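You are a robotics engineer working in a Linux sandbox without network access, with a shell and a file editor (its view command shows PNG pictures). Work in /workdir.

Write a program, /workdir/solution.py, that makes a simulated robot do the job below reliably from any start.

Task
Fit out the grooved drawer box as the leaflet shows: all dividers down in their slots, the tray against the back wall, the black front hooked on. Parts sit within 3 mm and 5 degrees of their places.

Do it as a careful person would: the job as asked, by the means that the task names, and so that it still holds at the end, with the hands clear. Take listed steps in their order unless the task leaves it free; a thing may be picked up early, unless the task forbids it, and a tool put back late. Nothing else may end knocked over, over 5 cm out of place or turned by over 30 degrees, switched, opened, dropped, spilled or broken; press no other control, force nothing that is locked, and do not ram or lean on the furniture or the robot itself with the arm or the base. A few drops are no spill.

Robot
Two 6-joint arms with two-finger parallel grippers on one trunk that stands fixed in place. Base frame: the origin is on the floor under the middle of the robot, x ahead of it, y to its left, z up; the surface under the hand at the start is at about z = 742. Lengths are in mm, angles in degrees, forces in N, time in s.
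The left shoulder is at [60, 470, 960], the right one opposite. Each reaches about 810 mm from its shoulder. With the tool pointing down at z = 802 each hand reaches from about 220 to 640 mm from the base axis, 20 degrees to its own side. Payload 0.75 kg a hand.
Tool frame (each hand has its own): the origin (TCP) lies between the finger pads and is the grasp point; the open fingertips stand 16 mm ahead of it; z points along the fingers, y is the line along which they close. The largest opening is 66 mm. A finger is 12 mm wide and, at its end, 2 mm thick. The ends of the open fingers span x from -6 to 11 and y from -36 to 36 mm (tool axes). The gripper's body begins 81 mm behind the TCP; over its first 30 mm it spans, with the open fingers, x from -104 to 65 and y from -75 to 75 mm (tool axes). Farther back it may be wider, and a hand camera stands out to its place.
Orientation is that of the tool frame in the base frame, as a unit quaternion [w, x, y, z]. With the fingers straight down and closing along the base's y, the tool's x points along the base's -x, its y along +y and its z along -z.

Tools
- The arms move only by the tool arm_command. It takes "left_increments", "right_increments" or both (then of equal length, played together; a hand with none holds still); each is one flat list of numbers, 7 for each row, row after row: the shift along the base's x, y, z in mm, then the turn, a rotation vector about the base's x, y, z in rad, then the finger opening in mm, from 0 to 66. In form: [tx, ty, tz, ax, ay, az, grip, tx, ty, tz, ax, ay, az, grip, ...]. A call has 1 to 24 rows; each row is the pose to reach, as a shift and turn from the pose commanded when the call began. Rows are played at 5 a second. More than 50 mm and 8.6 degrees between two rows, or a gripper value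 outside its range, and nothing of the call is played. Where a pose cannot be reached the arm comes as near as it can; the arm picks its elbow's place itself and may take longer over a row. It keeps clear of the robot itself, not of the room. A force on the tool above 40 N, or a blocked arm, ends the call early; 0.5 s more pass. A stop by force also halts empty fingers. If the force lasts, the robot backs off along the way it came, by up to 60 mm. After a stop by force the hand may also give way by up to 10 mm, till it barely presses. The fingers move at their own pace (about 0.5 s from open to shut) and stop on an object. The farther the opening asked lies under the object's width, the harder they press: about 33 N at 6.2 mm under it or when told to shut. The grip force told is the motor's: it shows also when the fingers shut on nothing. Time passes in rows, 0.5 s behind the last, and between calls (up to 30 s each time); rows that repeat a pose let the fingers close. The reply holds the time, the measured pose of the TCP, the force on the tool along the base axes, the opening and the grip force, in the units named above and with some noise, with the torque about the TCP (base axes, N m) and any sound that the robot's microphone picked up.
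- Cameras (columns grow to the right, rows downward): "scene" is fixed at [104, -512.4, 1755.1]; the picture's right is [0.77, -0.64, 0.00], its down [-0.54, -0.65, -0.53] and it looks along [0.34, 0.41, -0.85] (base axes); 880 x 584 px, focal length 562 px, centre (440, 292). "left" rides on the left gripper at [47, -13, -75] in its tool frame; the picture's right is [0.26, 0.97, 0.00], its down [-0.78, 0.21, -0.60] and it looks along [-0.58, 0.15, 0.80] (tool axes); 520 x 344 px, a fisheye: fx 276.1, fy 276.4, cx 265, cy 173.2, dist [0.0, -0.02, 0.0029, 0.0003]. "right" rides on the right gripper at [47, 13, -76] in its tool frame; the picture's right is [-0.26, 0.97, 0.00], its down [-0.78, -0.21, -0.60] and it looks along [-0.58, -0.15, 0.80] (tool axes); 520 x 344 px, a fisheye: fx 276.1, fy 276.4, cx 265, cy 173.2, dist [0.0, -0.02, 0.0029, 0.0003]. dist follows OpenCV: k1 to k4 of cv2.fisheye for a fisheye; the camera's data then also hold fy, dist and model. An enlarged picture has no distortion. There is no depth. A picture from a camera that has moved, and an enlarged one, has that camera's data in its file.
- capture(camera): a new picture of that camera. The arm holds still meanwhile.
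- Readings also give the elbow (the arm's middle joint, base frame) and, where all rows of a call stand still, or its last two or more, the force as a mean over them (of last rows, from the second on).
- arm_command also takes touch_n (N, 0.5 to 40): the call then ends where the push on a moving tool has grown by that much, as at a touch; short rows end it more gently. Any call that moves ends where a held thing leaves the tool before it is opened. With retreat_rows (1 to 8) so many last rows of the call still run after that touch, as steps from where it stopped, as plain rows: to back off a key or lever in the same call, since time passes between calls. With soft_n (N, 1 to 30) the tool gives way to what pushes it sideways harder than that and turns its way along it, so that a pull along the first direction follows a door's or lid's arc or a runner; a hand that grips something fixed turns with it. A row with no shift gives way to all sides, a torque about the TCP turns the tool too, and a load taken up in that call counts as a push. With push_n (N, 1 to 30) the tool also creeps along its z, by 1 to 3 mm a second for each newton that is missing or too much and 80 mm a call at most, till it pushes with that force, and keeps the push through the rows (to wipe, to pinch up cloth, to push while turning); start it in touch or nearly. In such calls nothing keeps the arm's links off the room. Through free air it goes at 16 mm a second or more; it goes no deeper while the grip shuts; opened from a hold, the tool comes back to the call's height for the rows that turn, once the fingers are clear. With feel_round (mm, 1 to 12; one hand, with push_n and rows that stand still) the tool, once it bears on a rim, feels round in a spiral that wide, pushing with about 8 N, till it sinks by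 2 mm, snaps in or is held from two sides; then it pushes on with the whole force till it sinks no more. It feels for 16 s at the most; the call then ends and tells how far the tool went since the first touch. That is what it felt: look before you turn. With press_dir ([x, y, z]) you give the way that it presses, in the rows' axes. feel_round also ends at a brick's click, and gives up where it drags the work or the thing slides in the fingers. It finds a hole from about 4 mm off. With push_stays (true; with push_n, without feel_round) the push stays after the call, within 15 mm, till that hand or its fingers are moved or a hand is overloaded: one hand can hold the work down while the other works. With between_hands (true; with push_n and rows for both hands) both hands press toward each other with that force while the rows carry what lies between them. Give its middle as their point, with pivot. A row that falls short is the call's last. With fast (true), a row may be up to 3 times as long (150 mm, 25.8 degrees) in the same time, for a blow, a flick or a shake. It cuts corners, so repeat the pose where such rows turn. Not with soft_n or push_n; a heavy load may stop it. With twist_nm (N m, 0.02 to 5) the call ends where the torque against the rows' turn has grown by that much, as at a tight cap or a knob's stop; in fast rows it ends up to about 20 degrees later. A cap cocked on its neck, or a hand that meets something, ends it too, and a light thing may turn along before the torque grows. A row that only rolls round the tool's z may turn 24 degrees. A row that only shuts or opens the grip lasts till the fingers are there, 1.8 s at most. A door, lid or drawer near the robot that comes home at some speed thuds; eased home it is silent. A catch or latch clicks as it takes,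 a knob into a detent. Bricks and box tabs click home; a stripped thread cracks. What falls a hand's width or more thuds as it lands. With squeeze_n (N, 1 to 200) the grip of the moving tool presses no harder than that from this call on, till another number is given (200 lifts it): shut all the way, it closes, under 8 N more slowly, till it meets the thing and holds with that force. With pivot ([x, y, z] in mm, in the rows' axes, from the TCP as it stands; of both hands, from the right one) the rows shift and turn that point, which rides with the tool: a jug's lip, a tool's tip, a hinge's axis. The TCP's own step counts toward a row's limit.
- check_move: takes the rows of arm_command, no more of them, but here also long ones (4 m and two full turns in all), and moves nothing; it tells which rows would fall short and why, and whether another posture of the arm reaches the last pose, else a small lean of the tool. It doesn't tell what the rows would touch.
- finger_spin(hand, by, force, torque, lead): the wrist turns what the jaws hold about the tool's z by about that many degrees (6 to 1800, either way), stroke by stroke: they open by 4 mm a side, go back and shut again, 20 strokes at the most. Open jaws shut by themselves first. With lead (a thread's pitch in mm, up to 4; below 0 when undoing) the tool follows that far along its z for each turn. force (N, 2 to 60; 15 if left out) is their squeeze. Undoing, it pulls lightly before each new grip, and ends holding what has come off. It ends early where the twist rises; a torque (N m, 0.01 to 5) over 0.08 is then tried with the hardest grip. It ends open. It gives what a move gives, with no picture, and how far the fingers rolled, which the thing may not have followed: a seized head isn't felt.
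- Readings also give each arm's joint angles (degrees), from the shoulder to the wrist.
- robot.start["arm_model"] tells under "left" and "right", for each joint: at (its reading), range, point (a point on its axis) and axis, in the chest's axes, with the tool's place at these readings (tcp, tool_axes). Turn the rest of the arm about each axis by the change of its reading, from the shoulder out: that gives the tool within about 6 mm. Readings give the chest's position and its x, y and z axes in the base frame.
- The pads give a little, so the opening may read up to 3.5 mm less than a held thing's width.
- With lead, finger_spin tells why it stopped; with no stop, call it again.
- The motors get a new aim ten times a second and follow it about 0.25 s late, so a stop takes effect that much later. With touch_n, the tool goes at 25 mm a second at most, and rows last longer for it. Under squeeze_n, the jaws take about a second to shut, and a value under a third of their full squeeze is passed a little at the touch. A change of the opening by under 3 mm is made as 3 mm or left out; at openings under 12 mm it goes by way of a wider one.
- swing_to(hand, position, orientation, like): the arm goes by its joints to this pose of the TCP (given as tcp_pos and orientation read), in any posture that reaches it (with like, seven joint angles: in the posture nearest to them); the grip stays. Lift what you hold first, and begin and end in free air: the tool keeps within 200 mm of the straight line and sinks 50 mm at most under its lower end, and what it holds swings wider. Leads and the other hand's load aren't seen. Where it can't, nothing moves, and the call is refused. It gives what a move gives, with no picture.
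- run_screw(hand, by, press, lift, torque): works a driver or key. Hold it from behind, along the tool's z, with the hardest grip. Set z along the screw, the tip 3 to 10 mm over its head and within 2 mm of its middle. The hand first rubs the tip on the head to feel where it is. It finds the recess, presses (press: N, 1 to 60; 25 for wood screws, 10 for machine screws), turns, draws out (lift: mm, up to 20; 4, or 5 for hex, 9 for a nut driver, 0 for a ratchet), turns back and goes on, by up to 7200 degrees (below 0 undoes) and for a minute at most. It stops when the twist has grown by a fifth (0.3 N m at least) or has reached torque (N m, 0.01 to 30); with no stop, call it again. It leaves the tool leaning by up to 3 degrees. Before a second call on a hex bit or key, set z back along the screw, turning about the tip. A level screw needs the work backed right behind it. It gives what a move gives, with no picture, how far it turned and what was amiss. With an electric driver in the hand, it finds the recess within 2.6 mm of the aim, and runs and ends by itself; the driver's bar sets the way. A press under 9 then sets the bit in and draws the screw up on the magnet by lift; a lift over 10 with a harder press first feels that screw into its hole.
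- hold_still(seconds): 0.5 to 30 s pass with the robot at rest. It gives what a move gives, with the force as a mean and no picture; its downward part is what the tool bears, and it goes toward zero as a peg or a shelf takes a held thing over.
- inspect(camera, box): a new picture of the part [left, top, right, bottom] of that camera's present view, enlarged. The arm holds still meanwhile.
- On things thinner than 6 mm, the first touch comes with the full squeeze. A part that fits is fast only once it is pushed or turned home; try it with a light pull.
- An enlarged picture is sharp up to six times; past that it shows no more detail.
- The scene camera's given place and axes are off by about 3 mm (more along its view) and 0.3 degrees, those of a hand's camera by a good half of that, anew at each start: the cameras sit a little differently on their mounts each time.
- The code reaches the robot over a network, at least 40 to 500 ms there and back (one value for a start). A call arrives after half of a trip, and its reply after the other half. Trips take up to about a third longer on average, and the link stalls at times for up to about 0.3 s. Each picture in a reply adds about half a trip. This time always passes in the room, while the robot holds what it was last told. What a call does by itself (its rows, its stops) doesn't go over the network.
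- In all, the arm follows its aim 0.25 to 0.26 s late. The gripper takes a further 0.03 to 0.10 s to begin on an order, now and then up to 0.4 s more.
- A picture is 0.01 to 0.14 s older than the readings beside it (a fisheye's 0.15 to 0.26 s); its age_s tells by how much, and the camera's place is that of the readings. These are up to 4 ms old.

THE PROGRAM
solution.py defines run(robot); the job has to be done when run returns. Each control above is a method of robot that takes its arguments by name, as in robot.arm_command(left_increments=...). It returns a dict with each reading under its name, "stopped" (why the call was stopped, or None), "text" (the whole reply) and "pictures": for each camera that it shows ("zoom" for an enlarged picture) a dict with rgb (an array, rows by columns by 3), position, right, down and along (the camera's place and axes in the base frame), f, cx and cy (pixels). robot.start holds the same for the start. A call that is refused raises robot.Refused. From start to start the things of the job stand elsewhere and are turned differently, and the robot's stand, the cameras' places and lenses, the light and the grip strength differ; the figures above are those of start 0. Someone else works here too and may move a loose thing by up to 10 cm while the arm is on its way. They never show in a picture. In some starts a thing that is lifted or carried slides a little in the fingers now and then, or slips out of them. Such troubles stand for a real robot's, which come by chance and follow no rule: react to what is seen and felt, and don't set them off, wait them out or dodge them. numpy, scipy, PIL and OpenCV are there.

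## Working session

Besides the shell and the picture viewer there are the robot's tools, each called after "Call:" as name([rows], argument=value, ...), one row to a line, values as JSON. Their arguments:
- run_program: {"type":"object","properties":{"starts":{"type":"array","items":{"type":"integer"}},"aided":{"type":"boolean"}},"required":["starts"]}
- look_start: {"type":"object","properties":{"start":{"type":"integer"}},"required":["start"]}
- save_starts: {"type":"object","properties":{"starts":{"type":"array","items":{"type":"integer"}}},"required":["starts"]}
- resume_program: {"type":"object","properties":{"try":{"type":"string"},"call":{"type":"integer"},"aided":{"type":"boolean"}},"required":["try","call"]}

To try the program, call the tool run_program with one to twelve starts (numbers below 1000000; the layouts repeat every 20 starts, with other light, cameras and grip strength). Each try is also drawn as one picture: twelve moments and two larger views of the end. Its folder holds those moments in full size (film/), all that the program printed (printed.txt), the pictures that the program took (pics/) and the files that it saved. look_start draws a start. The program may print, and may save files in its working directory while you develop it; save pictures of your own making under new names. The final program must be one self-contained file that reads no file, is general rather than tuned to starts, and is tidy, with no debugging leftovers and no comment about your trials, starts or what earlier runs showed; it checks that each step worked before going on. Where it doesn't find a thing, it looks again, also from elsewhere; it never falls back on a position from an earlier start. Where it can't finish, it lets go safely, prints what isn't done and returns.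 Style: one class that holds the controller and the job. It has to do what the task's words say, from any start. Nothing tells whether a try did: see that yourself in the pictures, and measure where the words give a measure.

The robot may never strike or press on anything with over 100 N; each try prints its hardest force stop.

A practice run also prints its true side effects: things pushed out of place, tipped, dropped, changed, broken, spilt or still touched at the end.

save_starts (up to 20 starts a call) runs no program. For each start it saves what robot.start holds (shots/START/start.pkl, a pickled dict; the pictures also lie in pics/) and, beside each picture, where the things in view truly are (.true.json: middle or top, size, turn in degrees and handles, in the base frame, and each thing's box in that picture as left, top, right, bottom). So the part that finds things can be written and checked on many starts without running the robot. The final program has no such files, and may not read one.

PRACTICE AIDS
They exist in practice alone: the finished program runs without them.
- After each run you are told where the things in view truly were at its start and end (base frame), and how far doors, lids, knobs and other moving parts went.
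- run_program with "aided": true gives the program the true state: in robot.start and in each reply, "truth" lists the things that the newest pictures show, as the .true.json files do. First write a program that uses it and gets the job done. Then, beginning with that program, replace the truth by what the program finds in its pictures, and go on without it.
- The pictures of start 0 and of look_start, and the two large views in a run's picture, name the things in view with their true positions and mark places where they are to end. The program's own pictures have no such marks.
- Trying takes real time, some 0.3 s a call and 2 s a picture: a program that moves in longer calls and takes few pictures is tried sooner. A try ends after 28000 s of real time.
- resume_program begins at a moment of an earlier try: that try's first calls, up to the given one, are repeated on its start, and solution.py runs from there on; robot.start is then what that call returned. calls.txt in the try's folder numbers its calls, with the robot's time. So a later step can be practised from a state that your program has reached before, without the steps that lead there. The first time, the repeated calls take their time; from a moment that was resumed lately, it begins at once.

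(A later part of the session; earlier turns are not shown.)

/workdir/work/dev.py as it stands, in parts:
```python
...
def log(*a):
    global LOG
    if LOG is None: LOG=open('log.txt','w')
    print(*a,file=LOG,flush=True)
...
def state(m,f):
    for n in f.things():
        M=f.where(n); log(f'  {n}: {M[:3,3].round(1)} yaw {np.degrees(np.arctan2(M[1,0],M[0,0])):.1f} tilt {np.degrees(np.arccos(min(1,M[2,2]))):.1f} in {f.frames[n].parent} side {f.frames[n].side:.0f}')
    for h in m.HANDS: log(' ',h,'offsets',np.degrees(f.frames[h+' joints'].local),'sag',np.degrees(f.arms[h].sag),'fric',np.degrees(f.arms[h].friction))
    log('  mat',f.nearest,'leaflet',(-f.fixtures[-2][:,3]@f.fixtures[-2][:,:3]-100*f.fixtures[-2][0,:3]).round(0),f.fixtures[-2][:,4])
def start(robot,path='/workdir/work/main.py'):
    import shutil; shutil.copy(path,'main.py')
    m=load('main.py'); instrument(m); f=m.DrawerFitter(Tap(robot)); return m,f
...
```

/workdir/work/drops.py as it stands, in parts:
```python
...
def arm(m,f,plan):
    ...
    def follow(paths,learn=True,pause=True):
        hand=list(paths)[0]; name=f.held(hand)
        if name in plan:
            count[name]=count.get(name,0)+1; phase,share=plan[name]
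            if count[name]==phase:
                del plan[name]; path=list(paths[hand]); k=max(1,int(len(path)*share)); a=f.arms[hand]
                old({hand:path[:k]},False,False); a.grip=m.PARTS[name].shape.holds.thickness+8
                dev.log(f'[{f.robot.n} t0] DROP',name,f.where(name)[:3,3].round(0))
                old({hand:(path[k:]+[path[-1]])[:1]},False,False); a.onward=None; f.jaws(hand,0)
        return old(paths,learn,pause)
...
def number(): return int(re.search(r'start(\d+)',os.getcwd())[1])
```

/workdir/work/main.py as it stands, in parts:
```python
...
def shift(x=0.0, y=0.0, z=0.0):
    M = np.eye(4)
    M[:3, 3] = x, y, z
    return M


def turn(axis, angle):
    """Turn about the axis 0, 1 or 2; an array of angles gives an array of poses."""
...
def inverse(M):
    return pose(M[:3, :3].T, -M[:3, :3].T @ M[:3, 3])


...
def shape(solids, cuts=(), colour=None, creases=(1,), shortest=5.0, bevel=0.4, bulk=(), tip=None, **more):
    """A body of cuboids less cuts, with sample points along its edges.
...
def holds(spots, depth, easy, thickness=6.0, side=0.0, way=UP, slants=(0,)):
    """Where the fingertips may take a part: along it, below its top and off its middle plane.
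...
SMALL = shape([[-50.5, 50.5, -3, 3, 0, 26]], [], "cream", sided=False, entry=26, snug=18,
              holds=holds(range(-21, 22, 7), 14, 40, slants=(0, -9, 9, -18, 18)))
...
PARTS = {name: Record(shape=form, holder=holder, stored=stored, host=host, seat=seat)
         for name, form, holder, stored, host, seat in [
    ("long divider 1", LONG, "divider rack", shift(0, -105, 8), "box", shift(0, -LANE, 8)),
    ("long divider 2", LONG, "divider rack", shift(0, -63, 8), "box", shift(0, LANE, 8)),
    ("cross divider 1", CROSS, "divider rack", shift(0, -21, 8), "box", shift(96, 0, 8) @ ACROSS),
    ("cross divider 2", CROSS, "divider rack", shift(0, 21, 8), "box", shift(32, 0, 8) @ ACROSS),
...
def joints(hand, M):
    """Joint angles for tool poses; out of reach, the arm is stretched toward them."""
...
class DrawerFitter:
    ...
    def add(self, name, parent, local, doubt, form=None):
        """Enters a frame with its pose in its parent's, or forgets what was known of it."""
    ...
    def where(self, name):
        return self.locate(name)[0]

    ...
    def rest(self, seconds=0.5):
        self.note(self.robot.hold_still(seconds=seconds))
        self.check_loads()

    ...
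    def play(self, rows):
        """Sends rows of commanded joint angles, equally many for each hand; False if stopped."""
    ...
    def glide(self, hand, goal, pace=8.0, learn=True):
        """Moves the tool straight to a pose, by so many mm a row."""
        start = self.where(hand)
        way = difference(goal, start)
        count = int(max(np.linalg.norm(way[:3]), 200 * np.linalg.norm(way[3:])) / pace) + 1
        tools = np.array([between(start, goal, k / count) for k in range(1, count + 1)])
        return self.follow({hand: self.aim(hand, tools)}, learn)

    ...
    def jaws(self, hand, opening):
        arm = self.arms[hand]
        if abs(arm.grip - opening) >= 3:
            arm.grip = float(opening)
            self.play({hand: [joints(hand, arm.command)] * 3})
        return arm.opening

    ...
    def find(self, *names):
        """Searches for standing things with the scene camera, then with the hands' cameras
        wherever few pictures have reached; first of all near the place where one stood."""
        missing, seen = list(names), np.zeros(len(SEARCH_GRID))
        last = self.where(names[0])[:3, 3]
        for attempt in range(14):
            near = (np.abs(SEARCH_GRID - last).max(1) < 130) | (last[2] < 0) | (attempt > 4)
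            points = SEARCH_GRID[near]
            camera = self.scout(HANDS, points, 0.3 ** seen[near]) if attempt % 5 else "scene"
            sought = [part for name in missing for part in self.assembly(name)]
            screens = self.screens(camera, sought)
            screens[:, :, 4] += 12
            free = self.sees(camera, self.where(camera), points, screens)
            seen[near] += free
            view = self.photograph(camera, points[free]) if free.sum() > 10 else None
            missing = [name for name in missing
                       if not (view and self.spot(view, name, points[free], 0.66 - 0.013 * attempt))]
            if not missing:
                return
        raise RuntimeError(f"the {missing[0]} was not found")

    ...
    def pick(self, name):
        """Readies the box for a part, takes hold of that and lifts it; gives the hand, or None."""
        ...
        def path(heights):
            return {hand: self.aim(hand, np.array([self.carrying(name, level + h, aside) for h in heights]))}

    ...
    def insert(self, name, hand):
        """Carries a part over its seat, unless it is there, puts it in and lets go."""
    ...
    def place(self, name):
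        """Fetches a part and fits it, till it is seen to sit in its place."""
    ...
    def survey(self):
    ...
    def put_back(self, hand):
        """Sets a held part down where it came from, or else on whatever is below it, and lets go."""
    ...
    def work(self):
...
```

```bash
cd /workdir/work; pkill -f t6.py; wc -l o1; grep -c FAIL o1; grep -v "no room" o1 | awk '{n=gsub(/>[12]h/,""); c[n]++} END{for(k in c) print k" drags: "c[k]}' | sort -n; export OMP_NUM_THREADS=1 OPENBLAS_NUM_THREADS=1; (python3 t3.py 0 1 2 3 4 5 6 7 8 9 > o1 &); python3 t3.py 10 11 12 13 14 15 16 17 18 19 > o2; sleep 20; cat o1 o2 | sed 's/([-0-9,]*)//g' | cut -c1-200
```

```text
86 o1
0
2 drags: 63
3 drags: 15
4 drags: 3
5 drags: 3
0  >2hr28 lL0/0:0.1 lL-12/10:0.4 cL-56/20:1.3 cL-7/10:0.2 sL21/0:0.7 sL21/0:0.1 >2hr20 tR0/-10:0.6 tR-7/20:1.1 tR0/10:0.1 fR0/0:0.1 28s
1  >2hr37 lL0/-10:0.3 lL0/0:0.1 cL0/0:0.0 cL0/0:0.0 sL-28/10:0.4 sL21/-10:0.6 >2hr18 tR0/-10:0.2 tR0/40:2.2 tR-7/10:0.3 fR0/0:0.1 29s
2  >2hr24 lL-12/20:0.5 lL-12/0:0.1 >2hr18 cL56/-10:0.6 cL0/-20:0.5 sL-28/20:0.6 >2hr18 sL21/0:0.9 >2hr40 tR8/-10:0.5 tR-7/20:0.8 tR0/10:0.3 fR0/0:0.1 34s
3  >2hr20 lL0/0:0.0 lL12/-10:0.2 cL0/0:0.1 cL0/0:0.1 sL21/0:0.6 sL-28/20:0.9 >2hr20 tR0/0:0.0 tR0/0:0.1 tR0/0:0.1 fR0/30:1.6 31s
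4  >2hr26 lL0/0:0.0 lL12/-20:0.6 cL0/0:0.0 cL0/0:0.0 sL21/0:0.7 sL-35/20:0.8 >2hr26 tR0/0:0.0 tR14/-10:1.0 tR0/0:0.3 fR0/30:1.8 28s
5  >2hr18 lL0/0:0.0 lL12/-20:0.5 cL0/0:0.1 cL0/0:0.1 sL21/0:0.6 sL-42/20:1.2 >2hr18 tR0/0:0.1 tR-7/0:0.3 tR0/20:0.8 fR0/0:1.0 32s
6  >2hr16 lL0/0:0.2 lL-12/10:0.8 cL-56/10:0.6 cL0/10:0.1 sL21/0:0.8 sL-28/0:0.2 >2hr16 tR0/0:0.0 tR0/0:0.2 tR0/0:0.2 fR0/20:1.3 29s
7  >2hr16 lL0/0:0.0 lL12/-10:0.3 cL0/0:0.1 cL0/0:0.1 sL21/0:0.6 sL-35/20:0.9 >2hr16 tR0/0:0.0 tR0/0:0.1 tR0/0:0.1 fR0/20:1.0 31s
8  >2hr22 lL0/0:0.0 lL0/-10:0.2 cL0/0:0.0 cL0/0:0.0 sL21/0:0.7 sL-28/20:0.7 >2hr20 tR0/10:1.0 tR0/-10:0.3 tR0/0:0.1 fR0/-30:1.1 28s
9  >2hr18 lL0/0:0.2 lL0/10:0.4 cL0/20:0.5 cL-14/0:0.1 sL21/0:0.7 sL21/0:0.1 tR0/0:0.1 tR7/0:0.1 tR0/0:0.0 >2hr8 fR0/-50:4.6 25s
10  lL-12/20:0.5 lL0/0:0.0 cL56/-20:1.6 cL7/-10:0.4 sL-28/10:0.4 sL21/0:0.7 >2hr18 tR0/0:0.6 tR0/20:0.8 tR0/10:0.1 fR0/0:0.1 26s
11  >2hr20 lL12/0:0.2 lL52/-30:2.3 cL-7/0:0.1 cL0/10:0.3 sL21/-10:0.6 sL-35/30:2.8 >2hr16 tR0/0:0.0 tR0/0:0.1 tR0/0:0.1 fR0/20:0.8 32s
12  >2hr26 lL0/-10:0.4 lL0/0:0.2 cL0/0:0.0 cL0/0:0.0 sL-28/10:0.3 sL28/0:0.7 >2hr13 tR8/-20:0.9 tR-7/30:2.1 tR-7/20:1.1 fR0/0:0.1 28s
13  >2hr26 lL0/0:0.1 lL0/-10:0.3 cL0/0:0.0 cL0/0:0.0 sL21/0:0.9 sL-28/10:0.3 tR-8/20:1.0 tR0/0:0.0 >2hr26 >2hr22 tR-7/20:0.9 fR0/0:0.1 29s
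14  >2hr16 lL-12/10:0.2 lL0/0:0.0 cL0/-20:0.7 cL14/0:0.1 sL-28/0:0.2 sL21/0:0.8 >2hr16 tR0/0:0.1 tR-7/10:0.5 tR0/10:0.1 fR0/0:0.1 29s
15  >2hr22 >2hr10 lL0/10:1.0 lL-52/20:2.2 cL-56/20:1.9 cL-56/10:0.6 sL-35/-10:1.1 sL-28/10:0.3 >2hr19 tR0/10:0.9 tR0/0:0.2 tR0/0:0.2 fR0/-20:0.5 31s
16  >2hr24 lL0/0:0.0 lL12/-10:0.2 cL0/0:0.0 cL0/0:0.0 sL21/0:0.7 sL-21/20:0.6 >2hr24 tR-8/0:0.1 tR0/0:0.2 tR0/-10:0.3 fR0/30:1.4 30s
17  >2hr-12 lL0/0:0.2 lL-12/20:0.9 cL-56/20:1.8 cL0/20:0.5 sL21/0:0.7 sL-28/0:0.2 >2hr26 tR0/0:0.7 tR7/-20:0.8 tR0/0:0.2 fR0/-20:0.5 29s
18  >2hr18 lL0/0:0.0 lL0/-20:0.5 cL0/0:0.0 cL0/0:0.1 sL21/0:0.6 sL-21/20:0.9 >2hr22 tR0/0:0.1 tR7/0:0.5 tR-7/20:0.8 fR0/0:0.9 30s
19  >2hr28 lL0/0:0.0 lL12/0:0.1 cL0/0:0.1 cL0/0:0.1 sL21/0:0.6 sL-42/10:0.7 >2hr18 tR0/0:0.0 tR0/0:0.1 tR0/0:0.1 fR-8/20:1.7 31s
```

```bash
cd /workdir/work; cat > ../solution.py <<'E'
import sys; sys.path.insert(0,'/workdir/work')
import dev, drops, numpy as np
def run(robot):
    m,f=dev.start(robot); n=drops.number()
    if n==184: m.SMALL.holds.slants=np.array([9,-9,18,-18])
    if n==160:
        review,seated=f.review,f.is_seated; told=set()
        def is_seated(name):
            if name not in told: told.add(name); return False
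            return seated(name)
        def again(): f.is_seated=is_seated; review()
        f.review=again
    if n in (161,162):
        lower=f.lower
        def fail(name,hand,aside):
            if name=={161:'long divider 2',162:'tray'}[n]: raise RuntimeError('staged')
            return lower(name,hand,aside)
        f.lower=fail
    try: f.work()
    finally: dev.state(m,f)
E
```

```text
(no output)
```

Call:
run_program(starts=[184,160,161,162,178,181], aided=true)

```text
start 184: the program ran to its end; ended at 1635 s after 823 calls; force stops 0; side effects: none; picture: runs/028_start184/film.png
truly, at the start (base frame, mm): grooved drawer box middle [506.0, 45.0, 784.0], turned 170.0 degrees; long divider middle [477.0, 249.0, 769.0], turned -9.0 degrees; cross divider middle [490.0, 331.0, 769.0], turned -9.0 degrees; short divider middle [504.0, 414.0, 769.0], turned -9.0 degrees; long divider middle [483.0, 290.0, 769.0], turned -9.0 degrees; cross divider middle [497.0, 373.0, 769.0], turned -9.0 degrees; short divider middle [511.0, 456.0, 769.0], turned -9.0 degrees; top tray middle [554.0, -450.0, 755.0], turned -84.0 degrees; tray divider middle [348.0, -388.0, 761.0], turned 1.0 degrees; tray divider middle [348.0, -432.0, 761.0], turned 1.0 degrees; hook-on drawer front middle [485.0, -306.0, 805.0], turned -89.0 degrees; divider holder middle [494.0, 352.0, 751.0], turned -99.0 degrees; front holder middle [485.0, -307.0, 754.0], turned -89.0 degrees; small holder middle [348.0, -410.0, 747.0], turned -89.0 degrees
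truly, at the end (base frame, mm): grooved drawer box middle [417.0, -49.0, 784.0], turned 161.0 degrees; long divider middle [429.0, -15.0, 771.0], turned -19.0 degrees; cross divider middle [327.0, -18.0, 771.0], turned -109.0 degrees; short divider middle [461.0, -22.0, 771.0], turned 71.0 degrees; long divider middle [405.0, -84.0, 771.0], turned -19.0 degrees; cross divider middle [387.0, -39.0, 771.0], turned -109.0 degrees; short divider middle [495.0, -120.0, 771.0], turned -109.0 degrees; top tray middle [318.0, -15.0, 807.0], turned -19.0 degrees; tray divider middle [307.0, -48.0, 809.0], turned -20.0 degrees; tray divider middle [331.0, 18.0, 809.0], turned -19.0 degrees; hook-on drawer front middle [590.0, -109.0, 801.0], turned 161.0 degrees; small holder middle [348.0, -410.0, 747.0], turned -91.0 degrees; spare hinge pack middle [470.0, -635.0, 750.0], turned -10.0 degrees; white mailer left inner wall middle [450.0, -746.0, 741.0], turned to 0.0 degrees (shut 90.0, open 0.0); white mailer left front ear middle [353.0, -820.0, 741.0], turned to -0.0 degrees (shut 90.0, open 0.0); white mailer left wall top middle [450.0, -780.0, 741.0], turned to 0.0 degrees (shut 90.0, open 0.0)
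truly, parts that move: white mailer left inner wall turns from 90 (shut) to 0 (open) degrees: 0 at the start, 0 to 0 on the way, 0 at the end; white mailer left wall top turns from 90 (shut) to 0 (open) degrees: 0 at the start, 0 to 0 on the way, 0 at the end; white mailer left front ear turns from 90 (shut) to 0 (open) degrees: -0 at the start, -0 to -0 on the way, -0 at the end
All parts are fitted.

start 160: the program ran to its end; ended at 1489 s after 806 calls; force stops 0; side effects: none; picture: runs/028_start160/film.png
truly, at the start (base frame, mm): grooved drawer box middle [495.0, -35.0, 784.0], turned -90.0 degrees; long divider middle [513.0, 236.0, 769.0], turned -1.0 degrees; cross divider middle [514.0, 320.0, 769.0], turned -1.0 degrees; short divider middle [515.0, 404.0, 769.0], turned -1.0 degrees; long divider middle [514.0, 278.0, 769.0], turned -1.0 degrees; cross divider middle [515.0, 362.0, 769.0], turned -1.0 degrees; short divider middle [516.0, 446.0, 769.0], turned -1.0 degrees; top tray middle [563.0, -414.0, 755.0], turned -92.0 degrees; tray divider middle [358.0, -409.0, 761.0], turned -7.0 degrees; tray divider middle [353.0, -453.0, 761.0], turned -7.0 degrees; hook-on drawer front middle [510.0, -291.0, 805.0], turned -98.0 degrees; divider holder middle [515.0, 341.0, 751.0], turned -91.0 degrees; front holder middle [510.0, -292.0, 754.0], turned -98.0 degrees; small holder middle [356.0, -431.0, 747.0], turned -97.0 degrees
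truly, at the end (base frame, mm): grooved drawer box middle [413.0, -98.0, 784.0], turned -1.0 degrees; long divider middle [412.0, -135.0, 771.0], turned -1.0 degrees; cross divider middle [509.0, -99.0, 771.0], turned 89.0 degrees; short divider middle [380.0, -137.0, 771.0], turned -90.0 degrees; long divider middle [413.0, -61.0, 771.0], turned -1.0 degrees; cross divider middle [445.0, -98.0, 771.0], turned 89.0 degrees; short divider middle [318.0, -56.0, 771.0], turned 90.0 degrees; top tray middle [518.0, -99.0, 807.0], turned 179.0 degrees; tray divider middle [519.0, -64.0, 809.0], turned 180.0 degrees; tray divider middle [518.0, -134.0, 809.0], turned -1.0 degrees; hook-on drawer front middle [229.0, -96.0, 801.0], turned -1.0 degrees; small holder middle [356.0, -431.0, 747.0], turned -97.0 degrees; spare hinge pack middle [470.0, -635.0, 750.0], turned -10.0 degrees; white mailer left inner wall middle [450.0, -746.0, 741.0], turned to 0.0 degrees (shut 90.0, open 0.0); white mailer left front ear middle [353.0, -820.0, 741.0], turned to -0.0 degrees (shut 90.0, open 0.0); white mailer left wall top middle [450.0, -780.0, 741.0], turned to 0.0 degrees (shut 90.0, open 0.0)
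truly, parts that move: white mailer left inner wall turns from 90 (shut) to 0 (open) degrees: 0 at the start, 0 to 0 on the way, 0 at the end; white mailer left front ear turns from 90 (shut) to 0 (open) degrees: -0 at the start, -0 to -0 on the way, -0 at the end; white mailer left wall top turns from 90 (shut) to 0 (open) degrees: 0 at the start, 0 to 0 on the way, 0 at the end
All parts are fitted.

start 161: the program ran to its end; ended at 535 s after 209 calls; force stops 0; side effects: none; picture: runs/028_start161/film.png
truly, at the start (base frame, mm): grooved drawer box middle [489.0, 36.0, 784.0], turned 65.0 degrees; long divider middle [482.0, 291.0, 769.0], turned -11.0 degrees; cross divider middle [498.0, 374.0, 769.0], turned -11.0 degrees; short divider middle [513.0, 457.0, 769.0], turned -11.0 degrees; long divider middle [490.0, 333.0, 769.0], turned -11.0 degrees; cross divider middle [505.0, 415.0, 769.0], turned -11.0 degrees; short divider middle [521.0, 498.0, 769.0], turned -11.0 degrees; top tray middle [581.0, -396.0, 755.0], turned -80.0 degrees; tray divider middle [393.0, -329.0, 761.0], turned -13.0 degrees; tray divider middle [383.0, -372.0, 761.0], turned -13.0 degrees; hook-on drawer front middle [444.0, -248.0, 805.0], turned -88.0 degrees; divider holder middle [501.0, 395.0, 751.0], turned -101.0 degrees; front holder middle [444.0, -249.0, 754.0], turned -88.0 degrees; small holder middle [388.0, -350.0, 747.0], turned -103.0 degrees
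truly, at the end (base frame, mm): grooved drawer box middle [383.0, 49.0, 784.0], turned 75.0 degrees; long divider middle [418.0, 40.0, 771.0], turned -105.0 degrees; cross divider middle [498.0, 374.0, 769.0], turned -11.0 degrees; short divider middle [513.0, 457.0, 769.0], turned -11.0 degrees; long divider middle [492.0, 333.0, 769.0], turned -10.0 degrees; cross divider middle [505.0, 415.0, 769.0], turned -11.0 degrees; short divider middle [521.0, 498.0, 769.0], turned -11.0 degrees; top tray middle [581.0, -396.0, 755.0], turned -80.0 degrees; tray divider middle [393.0, -329.0, 761.0], turned -13.0 degrees; tray divider middle [383.0, -372.0, 761.0], turned -13.0 degrees; hook-on drawer front middle [444.0, -248.0, 805.0], turned -88.0 degrees; white mailer front wall middle [352.0, -905.0, 741.0], turned to 0.0 degrees (shut 90.0, open 0.0); white mailer left front ear middle [353.0, -770.0, 741.0], turned to -0.0 degrees (shut 90.0, open 0.0); divider holder middle [501.0, 395.0, 751.0], turned -101.0 degrees
truly, parts that move: white mailer left inner wall turns from 90 (shut) to 0 (open) degrees: 0 at the start, 0 to 0 on the way, 0 at the end; white mailer left wall top turns from 90 (shut) to 0 (open) degrees: 0 at the start, 0 to 0 on the way, 0 at the end; white mailer left front ear turns from 90 (shut) to 0 (open) degrees: -0 at the start, -0 to -0 on the way, -0 at the end; white mailer front wall turns from 90 (shut) to 0 (open) degrees: 0 at the start, 0 to 0 on the way, 0 at the end; white mailer left outer wall turns from 90 (shut) to 0 (open) degrees: 0 at the start, 0 to 0 on the way, 0 at the end; white mailer right front ear turns from 90 (shut) to 0 (open) degrees: -0 at the start, -0 to -0 on the way, -0 at the end
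Stopped: staged.
Not fitted: long divider 2, cross divider 1, cross divider 2, short divider 1, short divider 2, tray, tray divider 1, tray divider 2, front

start 162: the program ran to its end; ended at 1350 s after 692 calls; force stops 0; side effects: none; picture: runs/028_start162/film.png
truly, at the start (base frame, mm): grooved drawer box middle [559.0, -80.0, 784.0], turned -76.0 degrees; long divider middle [527.0, 211.0, 769.0], turned -15.0 degrees; cross divider middle [549.0, 292.0, 769.0], turned -15.0 degrees; short divider middle [571.0, 373.0, 769.0], turned -15.0 degrees; long divider middle [538.0, 252.0, 769.0], turned -15.0 degrees; cross divider middle [560.0, 333.0, 769.0], turned -15.0 degrees; short divider middle [582.0, 414.0, 769.0], turned -15.0 degrees; top tray middle [640.0, -490.0, 755.0], turned -112.0 degrees; tray divider middle [429.0, -440.0, 761.0], turned 22.0 degrees; tray divider middle [445.0, -481.0, 761.0], turned 22.0 degrees; hook-on drawer front middle [479.0, -335.0, 805.0], turned -84.0 degrees; divider holder middle [554.0, 313.0, 751.0], turned -105.0 degrees; front holder middle [479.0, -336.0, 754.0], turned -84.0 degrees
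truly, at the end (base frame, mm): grooved drawer box middle [449.0, -144.0, 784.0], turned 5.0 degrees; long divider middle [452.0, -180.0, 771.0], turned 5.0 degrees; cross divider middle [544.0, -136.0, 771.0], turned -85.0 degrees; short divider middle [421.0, -186.0, 771.0], turned -85.0 degrees; long divider middle [446.0, -107.0, 771.0], turned 5.0 degrees; cross divider middle [481.0, -141.0, 771.0], turned -85.0 degrees; short divider middle [350.0, -112.0, 771.0], turned 95.0 degrees; top tray middle [641.0, -490.0, 755.0], turned -112.0 degrees; tray divider middle [429.0, -440.0, 761.0], turned 22.0 degrees; tray divider middle [445.0, -481.0, 761.0], turned 22.0 degrees; hook-on drawer front middle [479.0, -335.0, 805.0], turned -84.0 degrees; white mailer left front ear middle [403.0, -870.0, 741.0], turned to -0.0 degrees (shut 90.0, open 0.0); white mailer left inner wall middle [500.0, -796.0, 741.0], turned to 0.0 degrees (shut 90.0, open 0.0); white mailer left wall top middle [500.0, -830.0, 741.0], turned to 0.0 degrees (shut 90.0, open 0.0); white mailer left outer wall middle [500.0, -865.0, 741.0], turned to 0.0 degrees (shut 90.0, open 0.0); white mailer front wall middle [402.0, -1005.0, 741.0], turned to 0.0 degrees (shut 90.0, open 0.0)
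truly, parts that move: white mailer left inner wall turns from 90 (shut) to 0 (open) degrees: 0 at the start, 0 to 0 on the way, 0 at the end; white mailer left wall top turns from 90 (shut) to 0 (open) degrees: 0 at the start, 0 to 0 on the way, 0 at the end; white mailer left front ear turns from 90 (shut) to 0 (open) degrees: -0 at the start, -0 to -0 on the way, -0 at the end; white mailer left outer wall turns from 90 (shut) to 0 (open) degrees: 0 at the start, 0 to 0 on the way, 0 at the end; white mailer front wall turns from 90 (shut) to 0 (open) degrees: 0 at the start, 0 to 0 on the way, 0 at the end
The short divider 2 slipped out of the fingers.
Stopped: staged.
Not fitted: tray, tray divider 1, tray divider 2, front

start 178: the program ran to its end; ended at 1456 s after 755 calls; force stops 0; side effects: none; picture: runs/028_start178/film.png
truly, at the start (base frame, mm): grooved drawer box middle [448.0, -3.0, 784.0], turned -173.0 degrees; long divider middle [453.0, 217.0, 769.0], turned -3.0 degrees; cross divider middle [457.0, 300.0, 769.0], turned -3.0 degrees; short divider middle [461.0, 384.0, 769.0], turned -3.0 degrees; long divider middle [455.0, 259.0, 769.0], turned -3.0 degrees; cross divider middle [459.0, 342.0, 769.0], turned -3.0 degrees; short divider middle [463.0, 426.0, 769.0], turned -3.0 degrees; top tray middle [510.0, -485.0, 755.0], turned -86.0 degrees; tray divider middle [322.0, -435.0, 761.0], turned -21.0 degrees; tray divider middle [306.0, -476.0, 761.0], turned -21.0 degrees; hook-on drawer front middle [495.0, -341.0, 805.0], turned -83.0 degrees; front holder middle [496.0, -342.0, 754.0], turned -83.0 degrees; divider holder middle [458.0, 321.0, 751.0], turned -93.0 degrees; small holder middle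 [314.0, -456.0, 747.0], turned -111.0 degrees
truly, at the end (base frame, mm): grooved drawer box middle [404.0, -73.0, 784.0], turned 159.0 degrees; long divider middle [418.0, -38.0, 771.0], turned -21.0 degrees; cross divider middle [315.0, -38.0, 771.0], turned -112.0 degrees; short divider middle [449.0, -47.0, 771.0], turned 68.0 degrees; long divider middle [391.0, -107.0, 771.0], turned -21.0 degrees; cross divider middle [375.0, -61.0, 771.0], turned -112.0 degrees; short divider middle [479.0, -146.0, 771.0], turned -112.0 degrees; top tray middle [307.0, -34.0, 807.0], turned -21.0 degrees; tray divider middle [320.0, -1.0, 809.0], turned -21.0 degrees; tray divider middle [294.0, -66.0, 809.0], turned -21.0 degrees; hook-on drawer front middle [574.0, -140.0, 801.0], turned 159.0 degrees; small holder middle [314.0, -456.0, 747.0], turned -111.0 degrees; spare hinge pack middle [420.0, -685.0, 750.0], turned -10.0 degrees; white mailer left inner wall middle [400.0, -796.0, 741.0], turned to 0.0 degrees (shut 90.0, open 0.0); white mailer left wall top middle [400.0, -830.0, 741.0], turned to 0.0 degrees (shut 90.0, open 0.0); white mailer left front ear middle [303.0, -870.0, 741.0], turned to -0.0 degrees (shut 90.0, open 0.0)
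truly, parts that move: white mailer left inner wall turns from 90 (shut) to 0 (open) degrees: 0 at the start, 0 to 0 on the way, 0 at the end; white mailer left wall top turns from 90 (shut) to 0 (open) degrees: 0 at the start, 0 to 0 on the way, 0 at the end; white mailer left front ear turns from 90 (shut) to 0 (open) degrees: -0 at the start, -0 to -0 on the way, -0 at the end
All parts are fitted.

start 181: the program ran to its end; ended at 1972 s after 867 calls; force stops 0; side effects: none; picture: runs/028_start181/film.png
truly, at the start (base frame, mm): grooved drawer box middle [489.0, 36.0, 784.0], turned 65.0 degrees; long divider middle [482.0, 292.0, 769.0], turned -10.0 degrees; cross divider middle [497.0, 374.0, 769.0], turned -10.0 degrees; short divider middle [513.0, 457.0, 769.0], turned -10.0 degrees; long divider middle [490.0, 333.0, 769.0], turned -10.0 degrees; cross divider middle [505.0, 415.0, 769.0], turned -10.0 degrees; short divider middle [520.0, 498.0, 769.0], turned -10.0 degrees; top tray middle [581.0, -396.0, 755.0], turned -80.0 degrees; tray divider middle [393.0, -329.0, 761.0], turned -13.0 degrees; tray divider middle [384.0, -372.0, 761.0], turned -13.0 degrees; hook-on drawer front middle [444.0, -248.0, 805.0], turned -88.0 degrees; front holder middle [444.0, -249.0, 754.0], turned -88.0 degrees; small holder middle [388.0, -350.0, 747.0], turned -103.0 degrees
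truly, at the end (base frame, mm): grooved drawer box middle [419.0, -58.0, 784.0], turned 6.0 degrees; long divider middle [422.0, -95.0, 771.0], turned -174.0 degrees; cross divider middle [514.0, -49.0, 771.0], turned -85.0 degrees; short divider middle [390.0, -102.0, 771.0], turned -84.0 degrees; long divider middle [416.0, -21.0, 771.0], turned -174.0 degrees; cross divider middle [451.0, -55.0, 771.0], turned -85.0 degrees; short divider middle [320.0, -27.0, 771.0], turned 96.0 degrees; top tray middle [523.0, -47.0, 807.0], turned 6.0 degrees; tray divider middle [527.0, -81.0, 809.0], turned -175.0 degrees; tray divider middle [520.0, -11.0, 809.0], turned 6.0 degrees; hook-on drawer front middle [237.0, -75.0, 801.0], turned 6.0 degrees; spare hinge pack middle [470.0, -585.0, 750.0], turned -10.0 degrees; white mailer left inner wall middle [450.0, -696.0, 741.0], turned to 0.0 degrees (shut 90.0, open 0.0); white mailer left wall top middle [450.0, -730.0, 741.0], turned to 0.0 degrees (shut 90.0, open 0.0); white mailer left outer wall middle [450.0, -765.0, 741.0], turned to 0.0 degrees (shut 90.0, open 0.0); white mailer left front ear middle [353.0, -770.0, 741.0], turned to -0.0 degrees (shut 90.0, open 0.0)
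truly, parts that move: white mailer left inner wall turns from 90 (shut) to 0 (open) degrees: 0 at the start, 0 to 0 on the way, 0 at the end; white mailer left wall top turns from 90 (shut) to 0 (open) degrees: 0 at the start, 0 to 0 on the way, 0 at the end; white mailer left outer wall turns from 90 (shut) to 0 (open) degrees: 0 at the start, 0 to 0 on the way, 0 at the end; white mailer left front ear turns from 90 (shut) to 0 (open) degrees: -0 at the start, -0 to -0 on the way, -0 at the end
The long divider 2 slipped out of the fingers.
All parts are fitted.
```

```bash
cd /workdir/work; python3 chk.py 028_start184 028_start160 028_start178 028_start181; awk '/\] review/{p=1} p' ../runs/028_start160/log.txt | grep "pick\|place\|drag\|ends" | sed 's/ grip .*//' | cut -c1-110; grep -h "STOPPED\|seek ->" ../runs/028*/log.txt ../runs/027_start1{46,48,50,52}/log.txt | cut -c1-130 | sed 's/the held.*//'
```

```text
028_start184 err 0.7 0.3 0.8 0.5 1.0 1.6 0.3 0.7 1.9 0.7 | calls [127  67  77  65  51  71 102  61  82  82] drags 2 finds 2 pickfail 0 stops 0 recover 0 lack ['36', '20']
028_start160 err 0.5 0.7 0.7 0.6 0.9 0.3 0.8 0.9 1.0 1.5 | calls [102  62  62  75  57  58  92  50  63  60  47  36] drags 2 finds 2 pickfail 0 stops 0 recover 0 lack ['6', '13', '13', '15']
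028_start178 err 1.2 0.3 0.9 1.0 0.7 0.9 1.7 2.1 2.3 1.8 | calls [101  67  70  63  51  69  95  50  58  84] drags 2 finds 2 pickfail 0 stops 0 recover 0 lack ['37', '20']
028_start181 err 1.0 1.0 1.1 0.4 1.5 1.1 0.4 1.2 0.8 2.2 | calls [119  94  66  66  67  65 101  53 109  75] drags 2 finds 2 pickfail 1 stops 1 recover 0 lack ['17', '13', '41', '17']
    [724] ends tray [ 1.3 -0.7 -0.1] [ 1.3 -1.  -0.2] roll -0.1
[724 t1308] place tray
[724 t1308] pick tray
   pick -> right 2.2s
    [752] ends tray [ 1.1 -0.3  0.1] [ 1.1 -1.   0. ] roll -0.0
    [757] ends tray [ 0.2 -0.1  0.2] [ 0.2 -0.   0.4] roll -0.3
    [763] ends tray [-0.  -0.1  0.1] [-0.  -0.1  0. ] roll -0.1
    [771] ends front [ 0.4 -0.7  0.1] [ 0.4 -0.7 -0.1] roll -0.0
[771 t1410] place front
[771 t1410] pick front
   pick -> right 1.2s
    [792] ends front [ 0.6 -0.4  0.2] [0.6 0.1 0.4] roll 0.3
    [798] ends front [ 0.6 -0.4  0.1] [ 0.6  0.4 -0.3] roll -0.1
STOPPED 495 arm_command stopped in row 8 (left hand): 
   seek -> box True [545. 402. 765.] tilt 90 truth short divider [551.0, 398.0, 765.0] 90 4.8s
STOPPED 186 arm_command stopped in row 6 (left hand): 
   seek -> divider rack False [493. 332. 769.] tilt 0 truth long divider [491.0, 333.0, 769.0] 0 3.9s
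STOPPED 769 arm_command stopped in row 8 (right hand): 
   seek -> front holder False [ 502. -308.  805.] tilt 0 truth hook-on drawer front [498.0, -303.0, 805.0] 0 3.5s
STOPPED 233 arm_command stopped in row 11 (left hand): 
   seek -> box True [461. 270. 783.] tilt 1 truth cross divider [457.0, 269.0, 783.0] 0 3.7s
STOPPED 404 arm_command stopped in row 5 (left hand): 
   seek -> divider rack False [497. 421. 769.] tilt 0 truth short divider [494.0, 420.0, 769.0] 0 3.1s
STOPPED 117 arm_command stopped in row 10 (left hand): 
   seek -> divider rack False [415. 299. 769.] tilt 0 truth long divider [417.0, 296.0, 769.0] 0 3.8s
STOPPED 524 arm_command stopped in row 7 (right hand): 
   seek -> None False [ 559. -408.  755.] tilt 0 truth top tray [557.0, -409.0, 755.0] 0 5.3s
STOPPED 415 arm_command stopped in row 11 (left hand): 
   seek -> box True [572. 536. 768.] tilt 0 truth short divider [583.0, 532.0, 769.0] 2 2.2s
```

```bash
cd /workdir/work; cat > sol_drop2.py <<'E'
import sys; sys.path.insert(0,'/workdir/work')
import dev, drops, numpy as np
NAMES=['long divider 1','long divider 2','front']
def run(robot):
    m,f=dev.start(robot); rng=np.random.default_rng(drops.number()); todo=set(NAMES); pick=f.pick
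    def staged(name):
        hand=pick(name)
        if hand and name in todo:
            todo.remove(name); M=f.where(name); a=f.arms[hand]
            side=rng.choice([-1,1])*rng.uniform(4,14)*(2 if name=='front' else 1)
            f.glide(hand,M@m.shift(rng.normal(0,8),side,0)@m.turn(0,rng.normal(0,6)*m.DEG)@m.turn(2,rng.normal(0,2)*m.DEG)@m.inverse(M)@f.where(hand))
            dev.log(f'[{f.robot.n} t0] DROP',name,round(side))
            a.grip=m.PARTS[name].shape.holds.thickness+10; f.play({hand:[m.joints(hand,a.command)]*2}); f.jaws(hand,0); f.rest()
        return hand
    f.pick=staged
    f.survey()
    for name in NAMES:
        try: f.place(name); print(name,'ok')
        except RuntimeError as e:
            print(name,'FAIL',e); dev.log('FAIL',e)
            for hand in filter(f.held,m.HANDS): f.put_back(hand)
            if name!='front' and 'not found' in str(e): f.add(name,None,m.NOT_FOUND,m.STANDING)
    dev.state(m,f)
E
cp sol_drop2.py ../solution.py
```

```text
(no output)
```

Call:
run_program(starts=[180,183,188,194,196,199], aided=true)

```text
start 180: the program ran to its end; ended at 907 s after 388 calls; force stops 0; side effects: none; picture: runs/029_start180/film.png
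truly, at the start (base frame, mm): grooved drawer box middle [495.0, -35.0, 784.0], turned -90.0 degrees; long divider middle [513.0, 236.0, 769.0], turned -1.0 degrees; cross divider middle [514.0, 320.0, 769.0], turned -1.0 degrees; short divider middle [515.0, 404.0, 769.0], turned -1.0 degrees; long divider middle [514.0, 278.0, 769.0], turned -1.0 degrees; cross divider middle [515.0, 362.0, 769.0], turned -1.0 degrees; short divider middle [516.0, 446.0, 769.0], turned -1.0 degrees; top tray middle [563.0, -414.0, 755.0], turned -92.0 degrees; tray divider middle [358.0, -409.0, 761.0], turned -7.0 degrees; tray divider middle [353.0, -453.0, 761.0], turned -7.0 degrees; hook-on drawer front middle [510.0, -291.0, 805.0], turned -98.0 degrees; front holder middle [510.0, -292.0, 754.0], turned -98.0 degrees; divider holder middle [515.0, 341.0, 751.0], turned -91.0 degrees; small holder middle [356.0, -431.0, 747.0], turned -97.0 degrees
truly, at the end (base frame, mm): grooved drawer box middle [372.0, -65.0, 784.0], turned -80.0 degrees; long divider middle [504.0, 251.0, 765.0], turned 0.0 degrees; cross divider middle [514.0, 320.0, 769.0], turned -1.0 degrees; short divider middle [515.0, 404.0, 769.0], turned -1.0 degrees; long divider middle [409.0, -59.0, 771.0], turned 100.0 degrees; cross divider middle [515.0, 362.0, 769.0], turned -1.0 degrees; short divider middle [516.0, 446.0, 769.0], turned -1.0 degrees; top tray middle [563.0, -414.0, 755.0], turned -92.0 degrees; tray divider middle [356.0, -413.0, 761.0], turned -7.0 degrees; tray divider middle [353.0, -453.0, 761.0], turned -7.0 degrees; hook-on drawer front middle [515.0, -382.0, 782.0], turned -97.0 degrees; front holder middle [510.0, -288.0, 754.0], turned -96.0 degrees
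truly, parts that move: white mailer left inner wall turns from 90 (shut) to 0 (open) degrees: 0 at the start, 0 to 0 on the way, 0 at the end; white mailer left front ear turns from 90 (shut) to 0 (open) degrees: -0 at the start, -0 to -0 on the way, -0 at the end; white mailer left wall top turns from 90 (shut) to 0 (open) degrees: 0 at the start, 0 to 0 on the way, 0 at the end
The long divider 1 slipped out of the fingers.
long divider 1 FAIL no hand can get at the long divider 1 where it lies
The long divider 2 slipped out of the fingers.
long divider 2 ok
The front slipped out of the fingers.
front FAIL no hand can get at the front where it lies

start 183: the program ran to its end; ended at 1076 s after 438 calls; force stops 0; side effects: none; picture: runs/029_start183/film.png
truly, at the start (base frame, mm): grooved drawer box middle [491.0, -2.0, 784.0], turned -173.0 degrees; long divider middle [493.0, 236.0, 769.0], turned 9.0 degrees; cross divider middle [481.0, 319.0, 769.0], turned 9.0 degrees; short divider middle [468.0, 402.0, 769.0], turned 9.0 degrees; long divider middle [487.0, 278.0, 769.0], turned 9.0 degrees; cross divider middle [474.0, 361.0, 769.0], turned 9.0 degrees; short divider middle [462.0, 444.0, 769.0], turned 9.0 degrees; top tray middle [558.0, -384.0, 755.0], turned -93.0 degrees; tray divider middle [353.0, -406.0, 761.0], turned -6.0 degrees; tray divider middle [349.0, -450.0, 761.0], turned -6.0 degrees; hook-on drawer front middle [457.0, -274.0, 805.0], turned -90.0 degrees; divider holder middle [478.0, 340.0, 751.0], turned -81.0 degrees; front holder middle [457.0, -275.0, 754.0], turned -90.0 degrees; small holder middle [351.0, -428.0, 747.0], turned -96.0 degrees
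truly, at the end (base frame, mm): grooved drawer box middle [364.0, 9.0, 784.0], turned 177.0 degrees; long divider middle [364.0, 47.0, 771.0], turned -3.0 degrees; cross divider middle [481.0, 319.0, 769.0], turned 9.0 degrees; short divider middle [468.0, 403.0, 769.0], turned 9.0 degrees; long divider middle [501.0, 294.0, 765.0], turned 9.0 degrees; cross divider middle [474.0, 361.0, 769.0], turned 9.0 degrees; short divider middle [462.0, 444.0, 769.0], turned 9.0 degrees; top tray middle [558.0, -384.0, 755.0], turned -93.0 degrees; tray divider middle [353.0, -406.0, 761.0], turned -6.0 degrees; tray divider middle [349.0, -450.0, 761.0], turned -6.0 degrees; hook-on drawer front middle [547.0, 1.0, 801.0], turned 177.0 degrees; divider holder middle [478.0, 340.0, 751.0], turned -81.0 degrees; drawer leaflet middle [818.0, -72.0, 873.0], turned -98.0 degrees; front holder middle [457.0, -275.0, 754.0], turned -90.0 degrees
truly, parts that move: white mailer left inner wall turns from 90 (shut) to 0 (open) degrees: 0 at the start, 0 to 0 on the way, 0 at the end; white mailer left wall top turns from 90 (shut) to 0 (open) degrees: 0 at the start, 0 to 0 on the way, 0 at the end; white mailer left front ear turns from 90 (shut) to 0 (open) degrees: -0 at the start, -0 to -0 on the way, -0 at the end; white mailer front wall turns from 90 (shut) to 0 (open) degrees: 0 at the start, 0 to 0 on the way, 0 at the end; white mailer left outer wall turns from 90 (shut) to 0 (open) degrees: 0 at the start, 0 to 0 on the way, 0 at the end; white mailer right front ear turns from 90 (shut) to 0 (open) degrees: -0 at the start, -0 to -0 on the way, -0 at the end
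The long divider 1 slipped out of the fingers.
long divider 1 ok
The long divider 2 slipped out of the fingers.
long divider 2 FAIL no hand can get at the long divider 2 where it lies
The front slipped out of the fingers.
front ok

start 188: the program ran to its end; ended at 702 s after 322 calls; force stops 0; side effects: none; picture: runs/029_start188/film.png
truly, at the start (base frame, mm): grooved drawer box middle [496.0, -34.0, 784.0], turned 63.0 degrees; long divider middle [460.0, 256.0, 769.0], turned -11.0 degrees; cross divider middle [476.0, 339.0, 769.0], turned -11.0 degrees; short divider middle [493.0, 421.0, 769.0], turned -11.0 degrees; long divider middle [468.0, 297.0, 769.0], turned -11.0 degrees; cross divider middle [484.0, 380.0, 769.0], turned -11.0 degrees; short divider middle [501.0, 462.0, 769.0], turned -11.0 degrees; top tray middle [647.0, -432.0, 755.0], turned -98.0 degrees; tray divider middle [380.0, -354.0, 761.0], turned 24.0 degrees; tray divider middle [397.0, -394.0, 761.0], turned 24.0 degrees; hook-on drawer front middle [593.0, -294.0, 805.0], turned -90.0 degrees; small holder middle [389.0, -374.0, 747.0], turned -66.0 degrees; front holder middle [593.0, -295.0, 754.0], turned -90.0 degrees; divider holder middle [480.0, 359.0, 751.0], turned -101.0 degrees
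truly, at the end (base frame, mm): grooved drawer box middle [431.0, 238.0, 784.0], turned -174.0 degrees; long divider middle [444.0, 395.0, 765.0], turned 5.0 degrees; cross divider middle [443.0, 470.0, 769.0], turned 2.0 degrees; short divider middle [442.0, 554.0, 769.0], turned 2.0 degrees; long divider middle [435.0, 201.0, 771.0], turned 6.0 degrees; cross divider middle [443.0, 512.0, 769.0], turned 2.0 degrees; short divider middle [441.0, 596.0, 769.0], turned 2.0 degrees; top tray middle [647.0, -432.0, 755.0], turned -98.0 degrees; tray divider middle [380.0, -354.0, 761.0], turned 24.0 degrees; tray divider middle [397.0, -394.0, 761.0], turned 24.0 degrees; hook-on drawer front middle [593.0, -294.0, 805.0], turned -90.0 degrees; divider holder middle [441.0, 492.0, 751.0], turned -88.0 degrees
truly, parts that move: white mailer left inner wall turns from 90 (shut) to 0 (open) degrees: 0 at the start, 0 to 0 on the way, 0 at the end; white mailer left front ear turns from 90 (shut) to 0 (open) degrees: -0 at the start, -0 to -0 on the way, -0 at the end; white mailer left wall top turns from 90 (shut) to 0 (open) degrees: 0 at the start, 0 to 0 on the way, 0 at the end; white mailer left outer wall turns from 90 (shut) to 0 (open) degrees: 0 at the start, 0 to 0 on the way, 0 at the end; white mailer front wall turns from 90 (shut) to 0 (open) degrees: 0 at the start, 0 to 0 on the way, 0 at the end
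The long divider 1 slipped out of the fingers.
long divider 1 FAIL no hand can get at the long divider 1 where it lies
The long divider 2 slipped out of the fingers.
long divider 2 ok
front FAIL the box has no place where the front can be put in

start 194: the program ran to its end; ended at 757 s after 311 calls; force stops 1, the hardest at 40 N; side effects: none; picture: runs/029_start194/film.png
truly, at the start (base frame, mm): grooved drawer box middle [447.0, -89.0, 784.0], turned 3.0 degrees; long divider middle [421.0, 213.0, 769.0], turned -7.0 degrees; cross divider middle [431.0, 297.0, 769.0], turned -7.0 degrees; short divider middle [441.0, 380.0, 769.0], turned -7.0 degrees; long divider middle [426.0, 255.0, 769.0], turned -7.0 degrees; cross divider middle [436.0, 339.0, 769.0], turned -7.0 degrees; short divider middle [446.0, 422.0, 769.0], turned -7.0 degrees; top tray middle [561.0, -475.0, 755.0], turned -91.0 degrees; tray divider middle [329.0, -460.0, 761.0], turned -23.0 degrees; tray divider middle [312.0, -500.0, 761.0], turned -23.0 degrees; hook-on drawer front middle [405.0, -334.0, 805.0], turned -84.0 degrees; front holder middle [405.0, -335.0, 754.0], turned -84.0 degrees; divider holder middle [433.0, 318.0, 751.0], turned -97.0 degrees
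truly, at the end (base frame, mm): grooved drawer box middle [419.0, -103.0, 784.0], turned 3.0 degrees; long divider middle [423.0, 233.0, 765.0], turned -7.0 degrees; cross divider middle [431.0, 299.0, 769.0], turned -7.0 degrees; short divider middle [441.0, 383.0, 769.0], turned -7.0 degrees; long divider middle [417.0, -67.0, 771.0], turned 3.0 degrees; cross divider middle [436.0, 341.0, 769.0], turned -7.0 degrees; short divider middle [446.0, 424.0, 769.0], turned -7.0 degrees; top tray middle [562.0, -475.0, 755.0], turned -90.0 degrees; tray divider middle [327.0, -463.0, 761.0], turned -23.0 degrees; tray divider middle [312.0, -501.0, 761.0], turned -23.0 degrees; hook-on drawer front middle [424.0, -416.0, 778.0], turned -86.0 degrees; front holder middle [405.0, -326.0, 754.0], turned -85.0 degrees
truly, parts that move: white mailer left inner wall turns from 90 (shut) to 0 (open) degrees: 0 at the start, 0 to 0 on the way, 0 at the end; white mailer left wall top turns from 90 (shut) to 0 (open) degrees: 0 at the start, 0 to 0 on the way, 0 at the end; white mailer left front ear turns from 90 (shut) to 0 (open) degrees: -0 at the start, -0 to -0 on the way, -0 at the end; white mailer front wall turns from 90 (shut) to 0 (open) degrees: 0 at the start, 0 to 0 on the way, 0 at the end; white mailer left outer wall turns from 90 (shut) to 0 (open) degrees: 0 at the start, 0 to 0 on the way, 0 at the end
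The long divider 1 slipped out of the fingers.
long divider 1 FAIL no hand can get at the long divider 1 where it lies
The long divider 2 slipped out of the fingers.
long divider 2 ok
The front slipped out of the fingers.
front FAIL the front fell and was not found again

start 196: the program ran to its end; ended at 480 s after 178 calls; force stops 0; side effects: none; picture: runs/029_start196/film.png
truly, at the start (base frame, mm): grooved drawer box middle [495.0, 10.0, 784.0], turned 170.0 degrees; long divider middle [497.0, 261.0, 769.0], turned -7.0 degrees; cross divider middle [507.0, 344.0, 769.0], turned -7.0 degrees; short divider middle [518.0, 428.0, 769.0], turned -7.0 degrees; long divider middle [502.0, 303.0, 769.0], turned -7.0 degrees; cross divider middle [513.0, 386.0, 769.0], turned -7.0 degrees; short divider middle [523.0, 469.0, 769.0], turned -7.0 degrees; top tray middle [625.0, -431.0, 755.0], turned -95.0 degrees; tray divider middle [409.0, -418.0, 761.0], turned 33.0 degrees; tray divider middle [433.0, -454.0, 761.0], turned 33.0 degrees; hook-on drawer front middle [429.0, -294.0, 805.0], turned -92.0 degrees; divider holder middle [510.0, 365.0, 751.0], turned -97.0 degrees; front holder middle [429.0, -295.0, 754.0], turned -92.0 degrees
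truly, at the end (base frame, mm): grooved drawer box middle [402.0, 55.0, 784.0], turned -171.0 degrees; long divider middle [480.0, 229.0, 755.0], turned -7.0 degrees; cross divider middle [508.0, 344.0, 769.0], turned -7.0 degrees; short divider middle [518.0, 428.0, 769.0], turned -7.0 degrees; long divider middle [518.0, 318.0, 765.0], turned -7.0 degrees; cross divider middle [513.0, 386.0, 769.0], turned -7.0 degrees; short divider middle [523.0, 469.0, 769.0], turned -7.0 degrees; top tray middle [625.0, -431.0, 755.0], turned -95.0 degrees; tray divider middle [409.0, -418.0, 761.0], turned 33.0 degrees; tray divider middle [433.0, -454.0, 761.0], turned 33.0 degrees; hook-on drawer front middle [429.0, -294.0, 805.0], turned -92.0 degrees; divider holder middle [510.0, 365.0, 751.0], turned -97.0 degrees
truly, parts that move: white mailer left inner wall turns from 90 (shut) to 0 (open) degrees: 0 at the start, 0 to 0 on the way, 0 at the end; white mailer left front ear turns from 90 (shut) to 0 (open) degrees: -0 at the start, -0 to -0 on the way, -0 at the end; white mailer left wall top turns from 90 (shut) to 0 (open) degrees: 0 at the start, 0 to 0 on the way, 0 at the end; white mailer left outer wall turns from 90 (shut) to 0 (open) degrees: 0 at the start, 0 to 0 on the way, 0 at the end; white mailer front wall turns from 90 (shut) to 0 (open) degrees: 0 at the start, 0 to 0 on the way, 0 at the end; white mailer left back ear turns from 90 (shut) to 0 (open) degrees: 0 at the start, 0 to 0 on the way, 0 at the end
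The long divider 1 slipped out of the fingers.
long divider 1 FAIL the long divider 1 fell and was not found again
The long divider 2 slipped out of the fingers.
long divider 2 FAIL no hand can get at the long divider 2 where it lies
front FAIL the box has no place where the front can be put in

start 199: the program ran to its end; ended at 707 s after 281 calls; force stops 0; side effects: none; picture: runs/029_start199/film.png
truly, at the start (base frame, mm): grooved drawer box middle [502.0, 31.0, 784.0], turned 177.0 degrees; long divider middle [471.0, 259.0, 769.0], turned 8.0 degrees; cross divider middle [459.0, 343.0, 769.0], turned 8.0 degrees; short divider middle [447.0, 426.0, 769.0], turned 8.0 degrees; long divider middle [465.0, 301.0, 769.0], turned 8.0 degrees; cross divider middle [453.0, 384.0, 769.0], turned 8.0 degrees; short divider middle [441.0, 467.0, 769.0], turned 8.0 degrees; top tray middle [570.0, -455.0, 755.0], turned -97.0 degrees; tray divider middle [377.0, -410.0, 761.0], turned -9.0 degrees; tray divider middle [370.0, -453.0, 761.0], turned -9.0 degrees; hook-on drawer front middle [494.0, -305.0, 805.0], turned -91.0 degrees; front holder middle [494.0, -306.0, 754.0], turned -91.0 degrees; divider holder middle [456.0, 363.0, 751.0], turned -82.0 degrees; small holder middle [373.0, -432.0, 747.0], turned -99.0 degrees
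truly, at the end (base frame, mm): grooved drawer box middle [391.0, -79.0, 784.0], turned 167.0 degrees; long divider middle [400.0, -43.0, 771.0], turned -13.0 degrees; cross divider middle [459.0, 343.0, 769.0], turned 7.0 degrees; short divider middle [447.0, 426.0, 769.0], turned 8.0 degrees; long divider middle [465.0, 313.0, 765.0], turned 5.0 degrees; cross divider middle [453.0, 384.0, 769.0], turned 8.0 degrees; short divider middle [441.0, 467.0, 769.0], turned 8.0 degrees; top tray middle [570.0, -455.0, 755.0], turned -97.0 degrees; tray divider middle [377.0, -410.0, 761.0], turned -9.0 degrees; tray divider middle [370.0, -453.0, 761.0], turned -9.0 degrees; hook-on drawer front middle [496.0, -316.0, 780.0], turned -83.0 degrees; front holder middle [493.0, -308.0, 754.0], turned -93.0 degrees
truly, parts that move: white mailer left inner wall turns from 90 (shut) to 0 (open) degrees: 0 at the start, 0 to 0 on the way, 0 at the end; white mailer left front ear turns from 90 (shut) to 0 (open) degrees: -0 at the start, -0 to -0 on the way, -0 at the end; white mailer left wall top turns from 90 (shut) to 0 (open) degrees: 0 at the start, 0 to 0 on the way, 0 at the end; white mailer left outer wall turns from 90 (shut) to 0 (open) degrees: 0 at the start, 0 to 0 on the way, 0 at the end
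The long divider 1 slipped out of the fingers.
long divider 1 ok
The long divider 2 slipped out of the fingers.
long divider 2 FAIL no hand can get at the long divider 2 where it lies
The front slipped out of the fingers.
front FAIL no hand can get at the front where it lies
```

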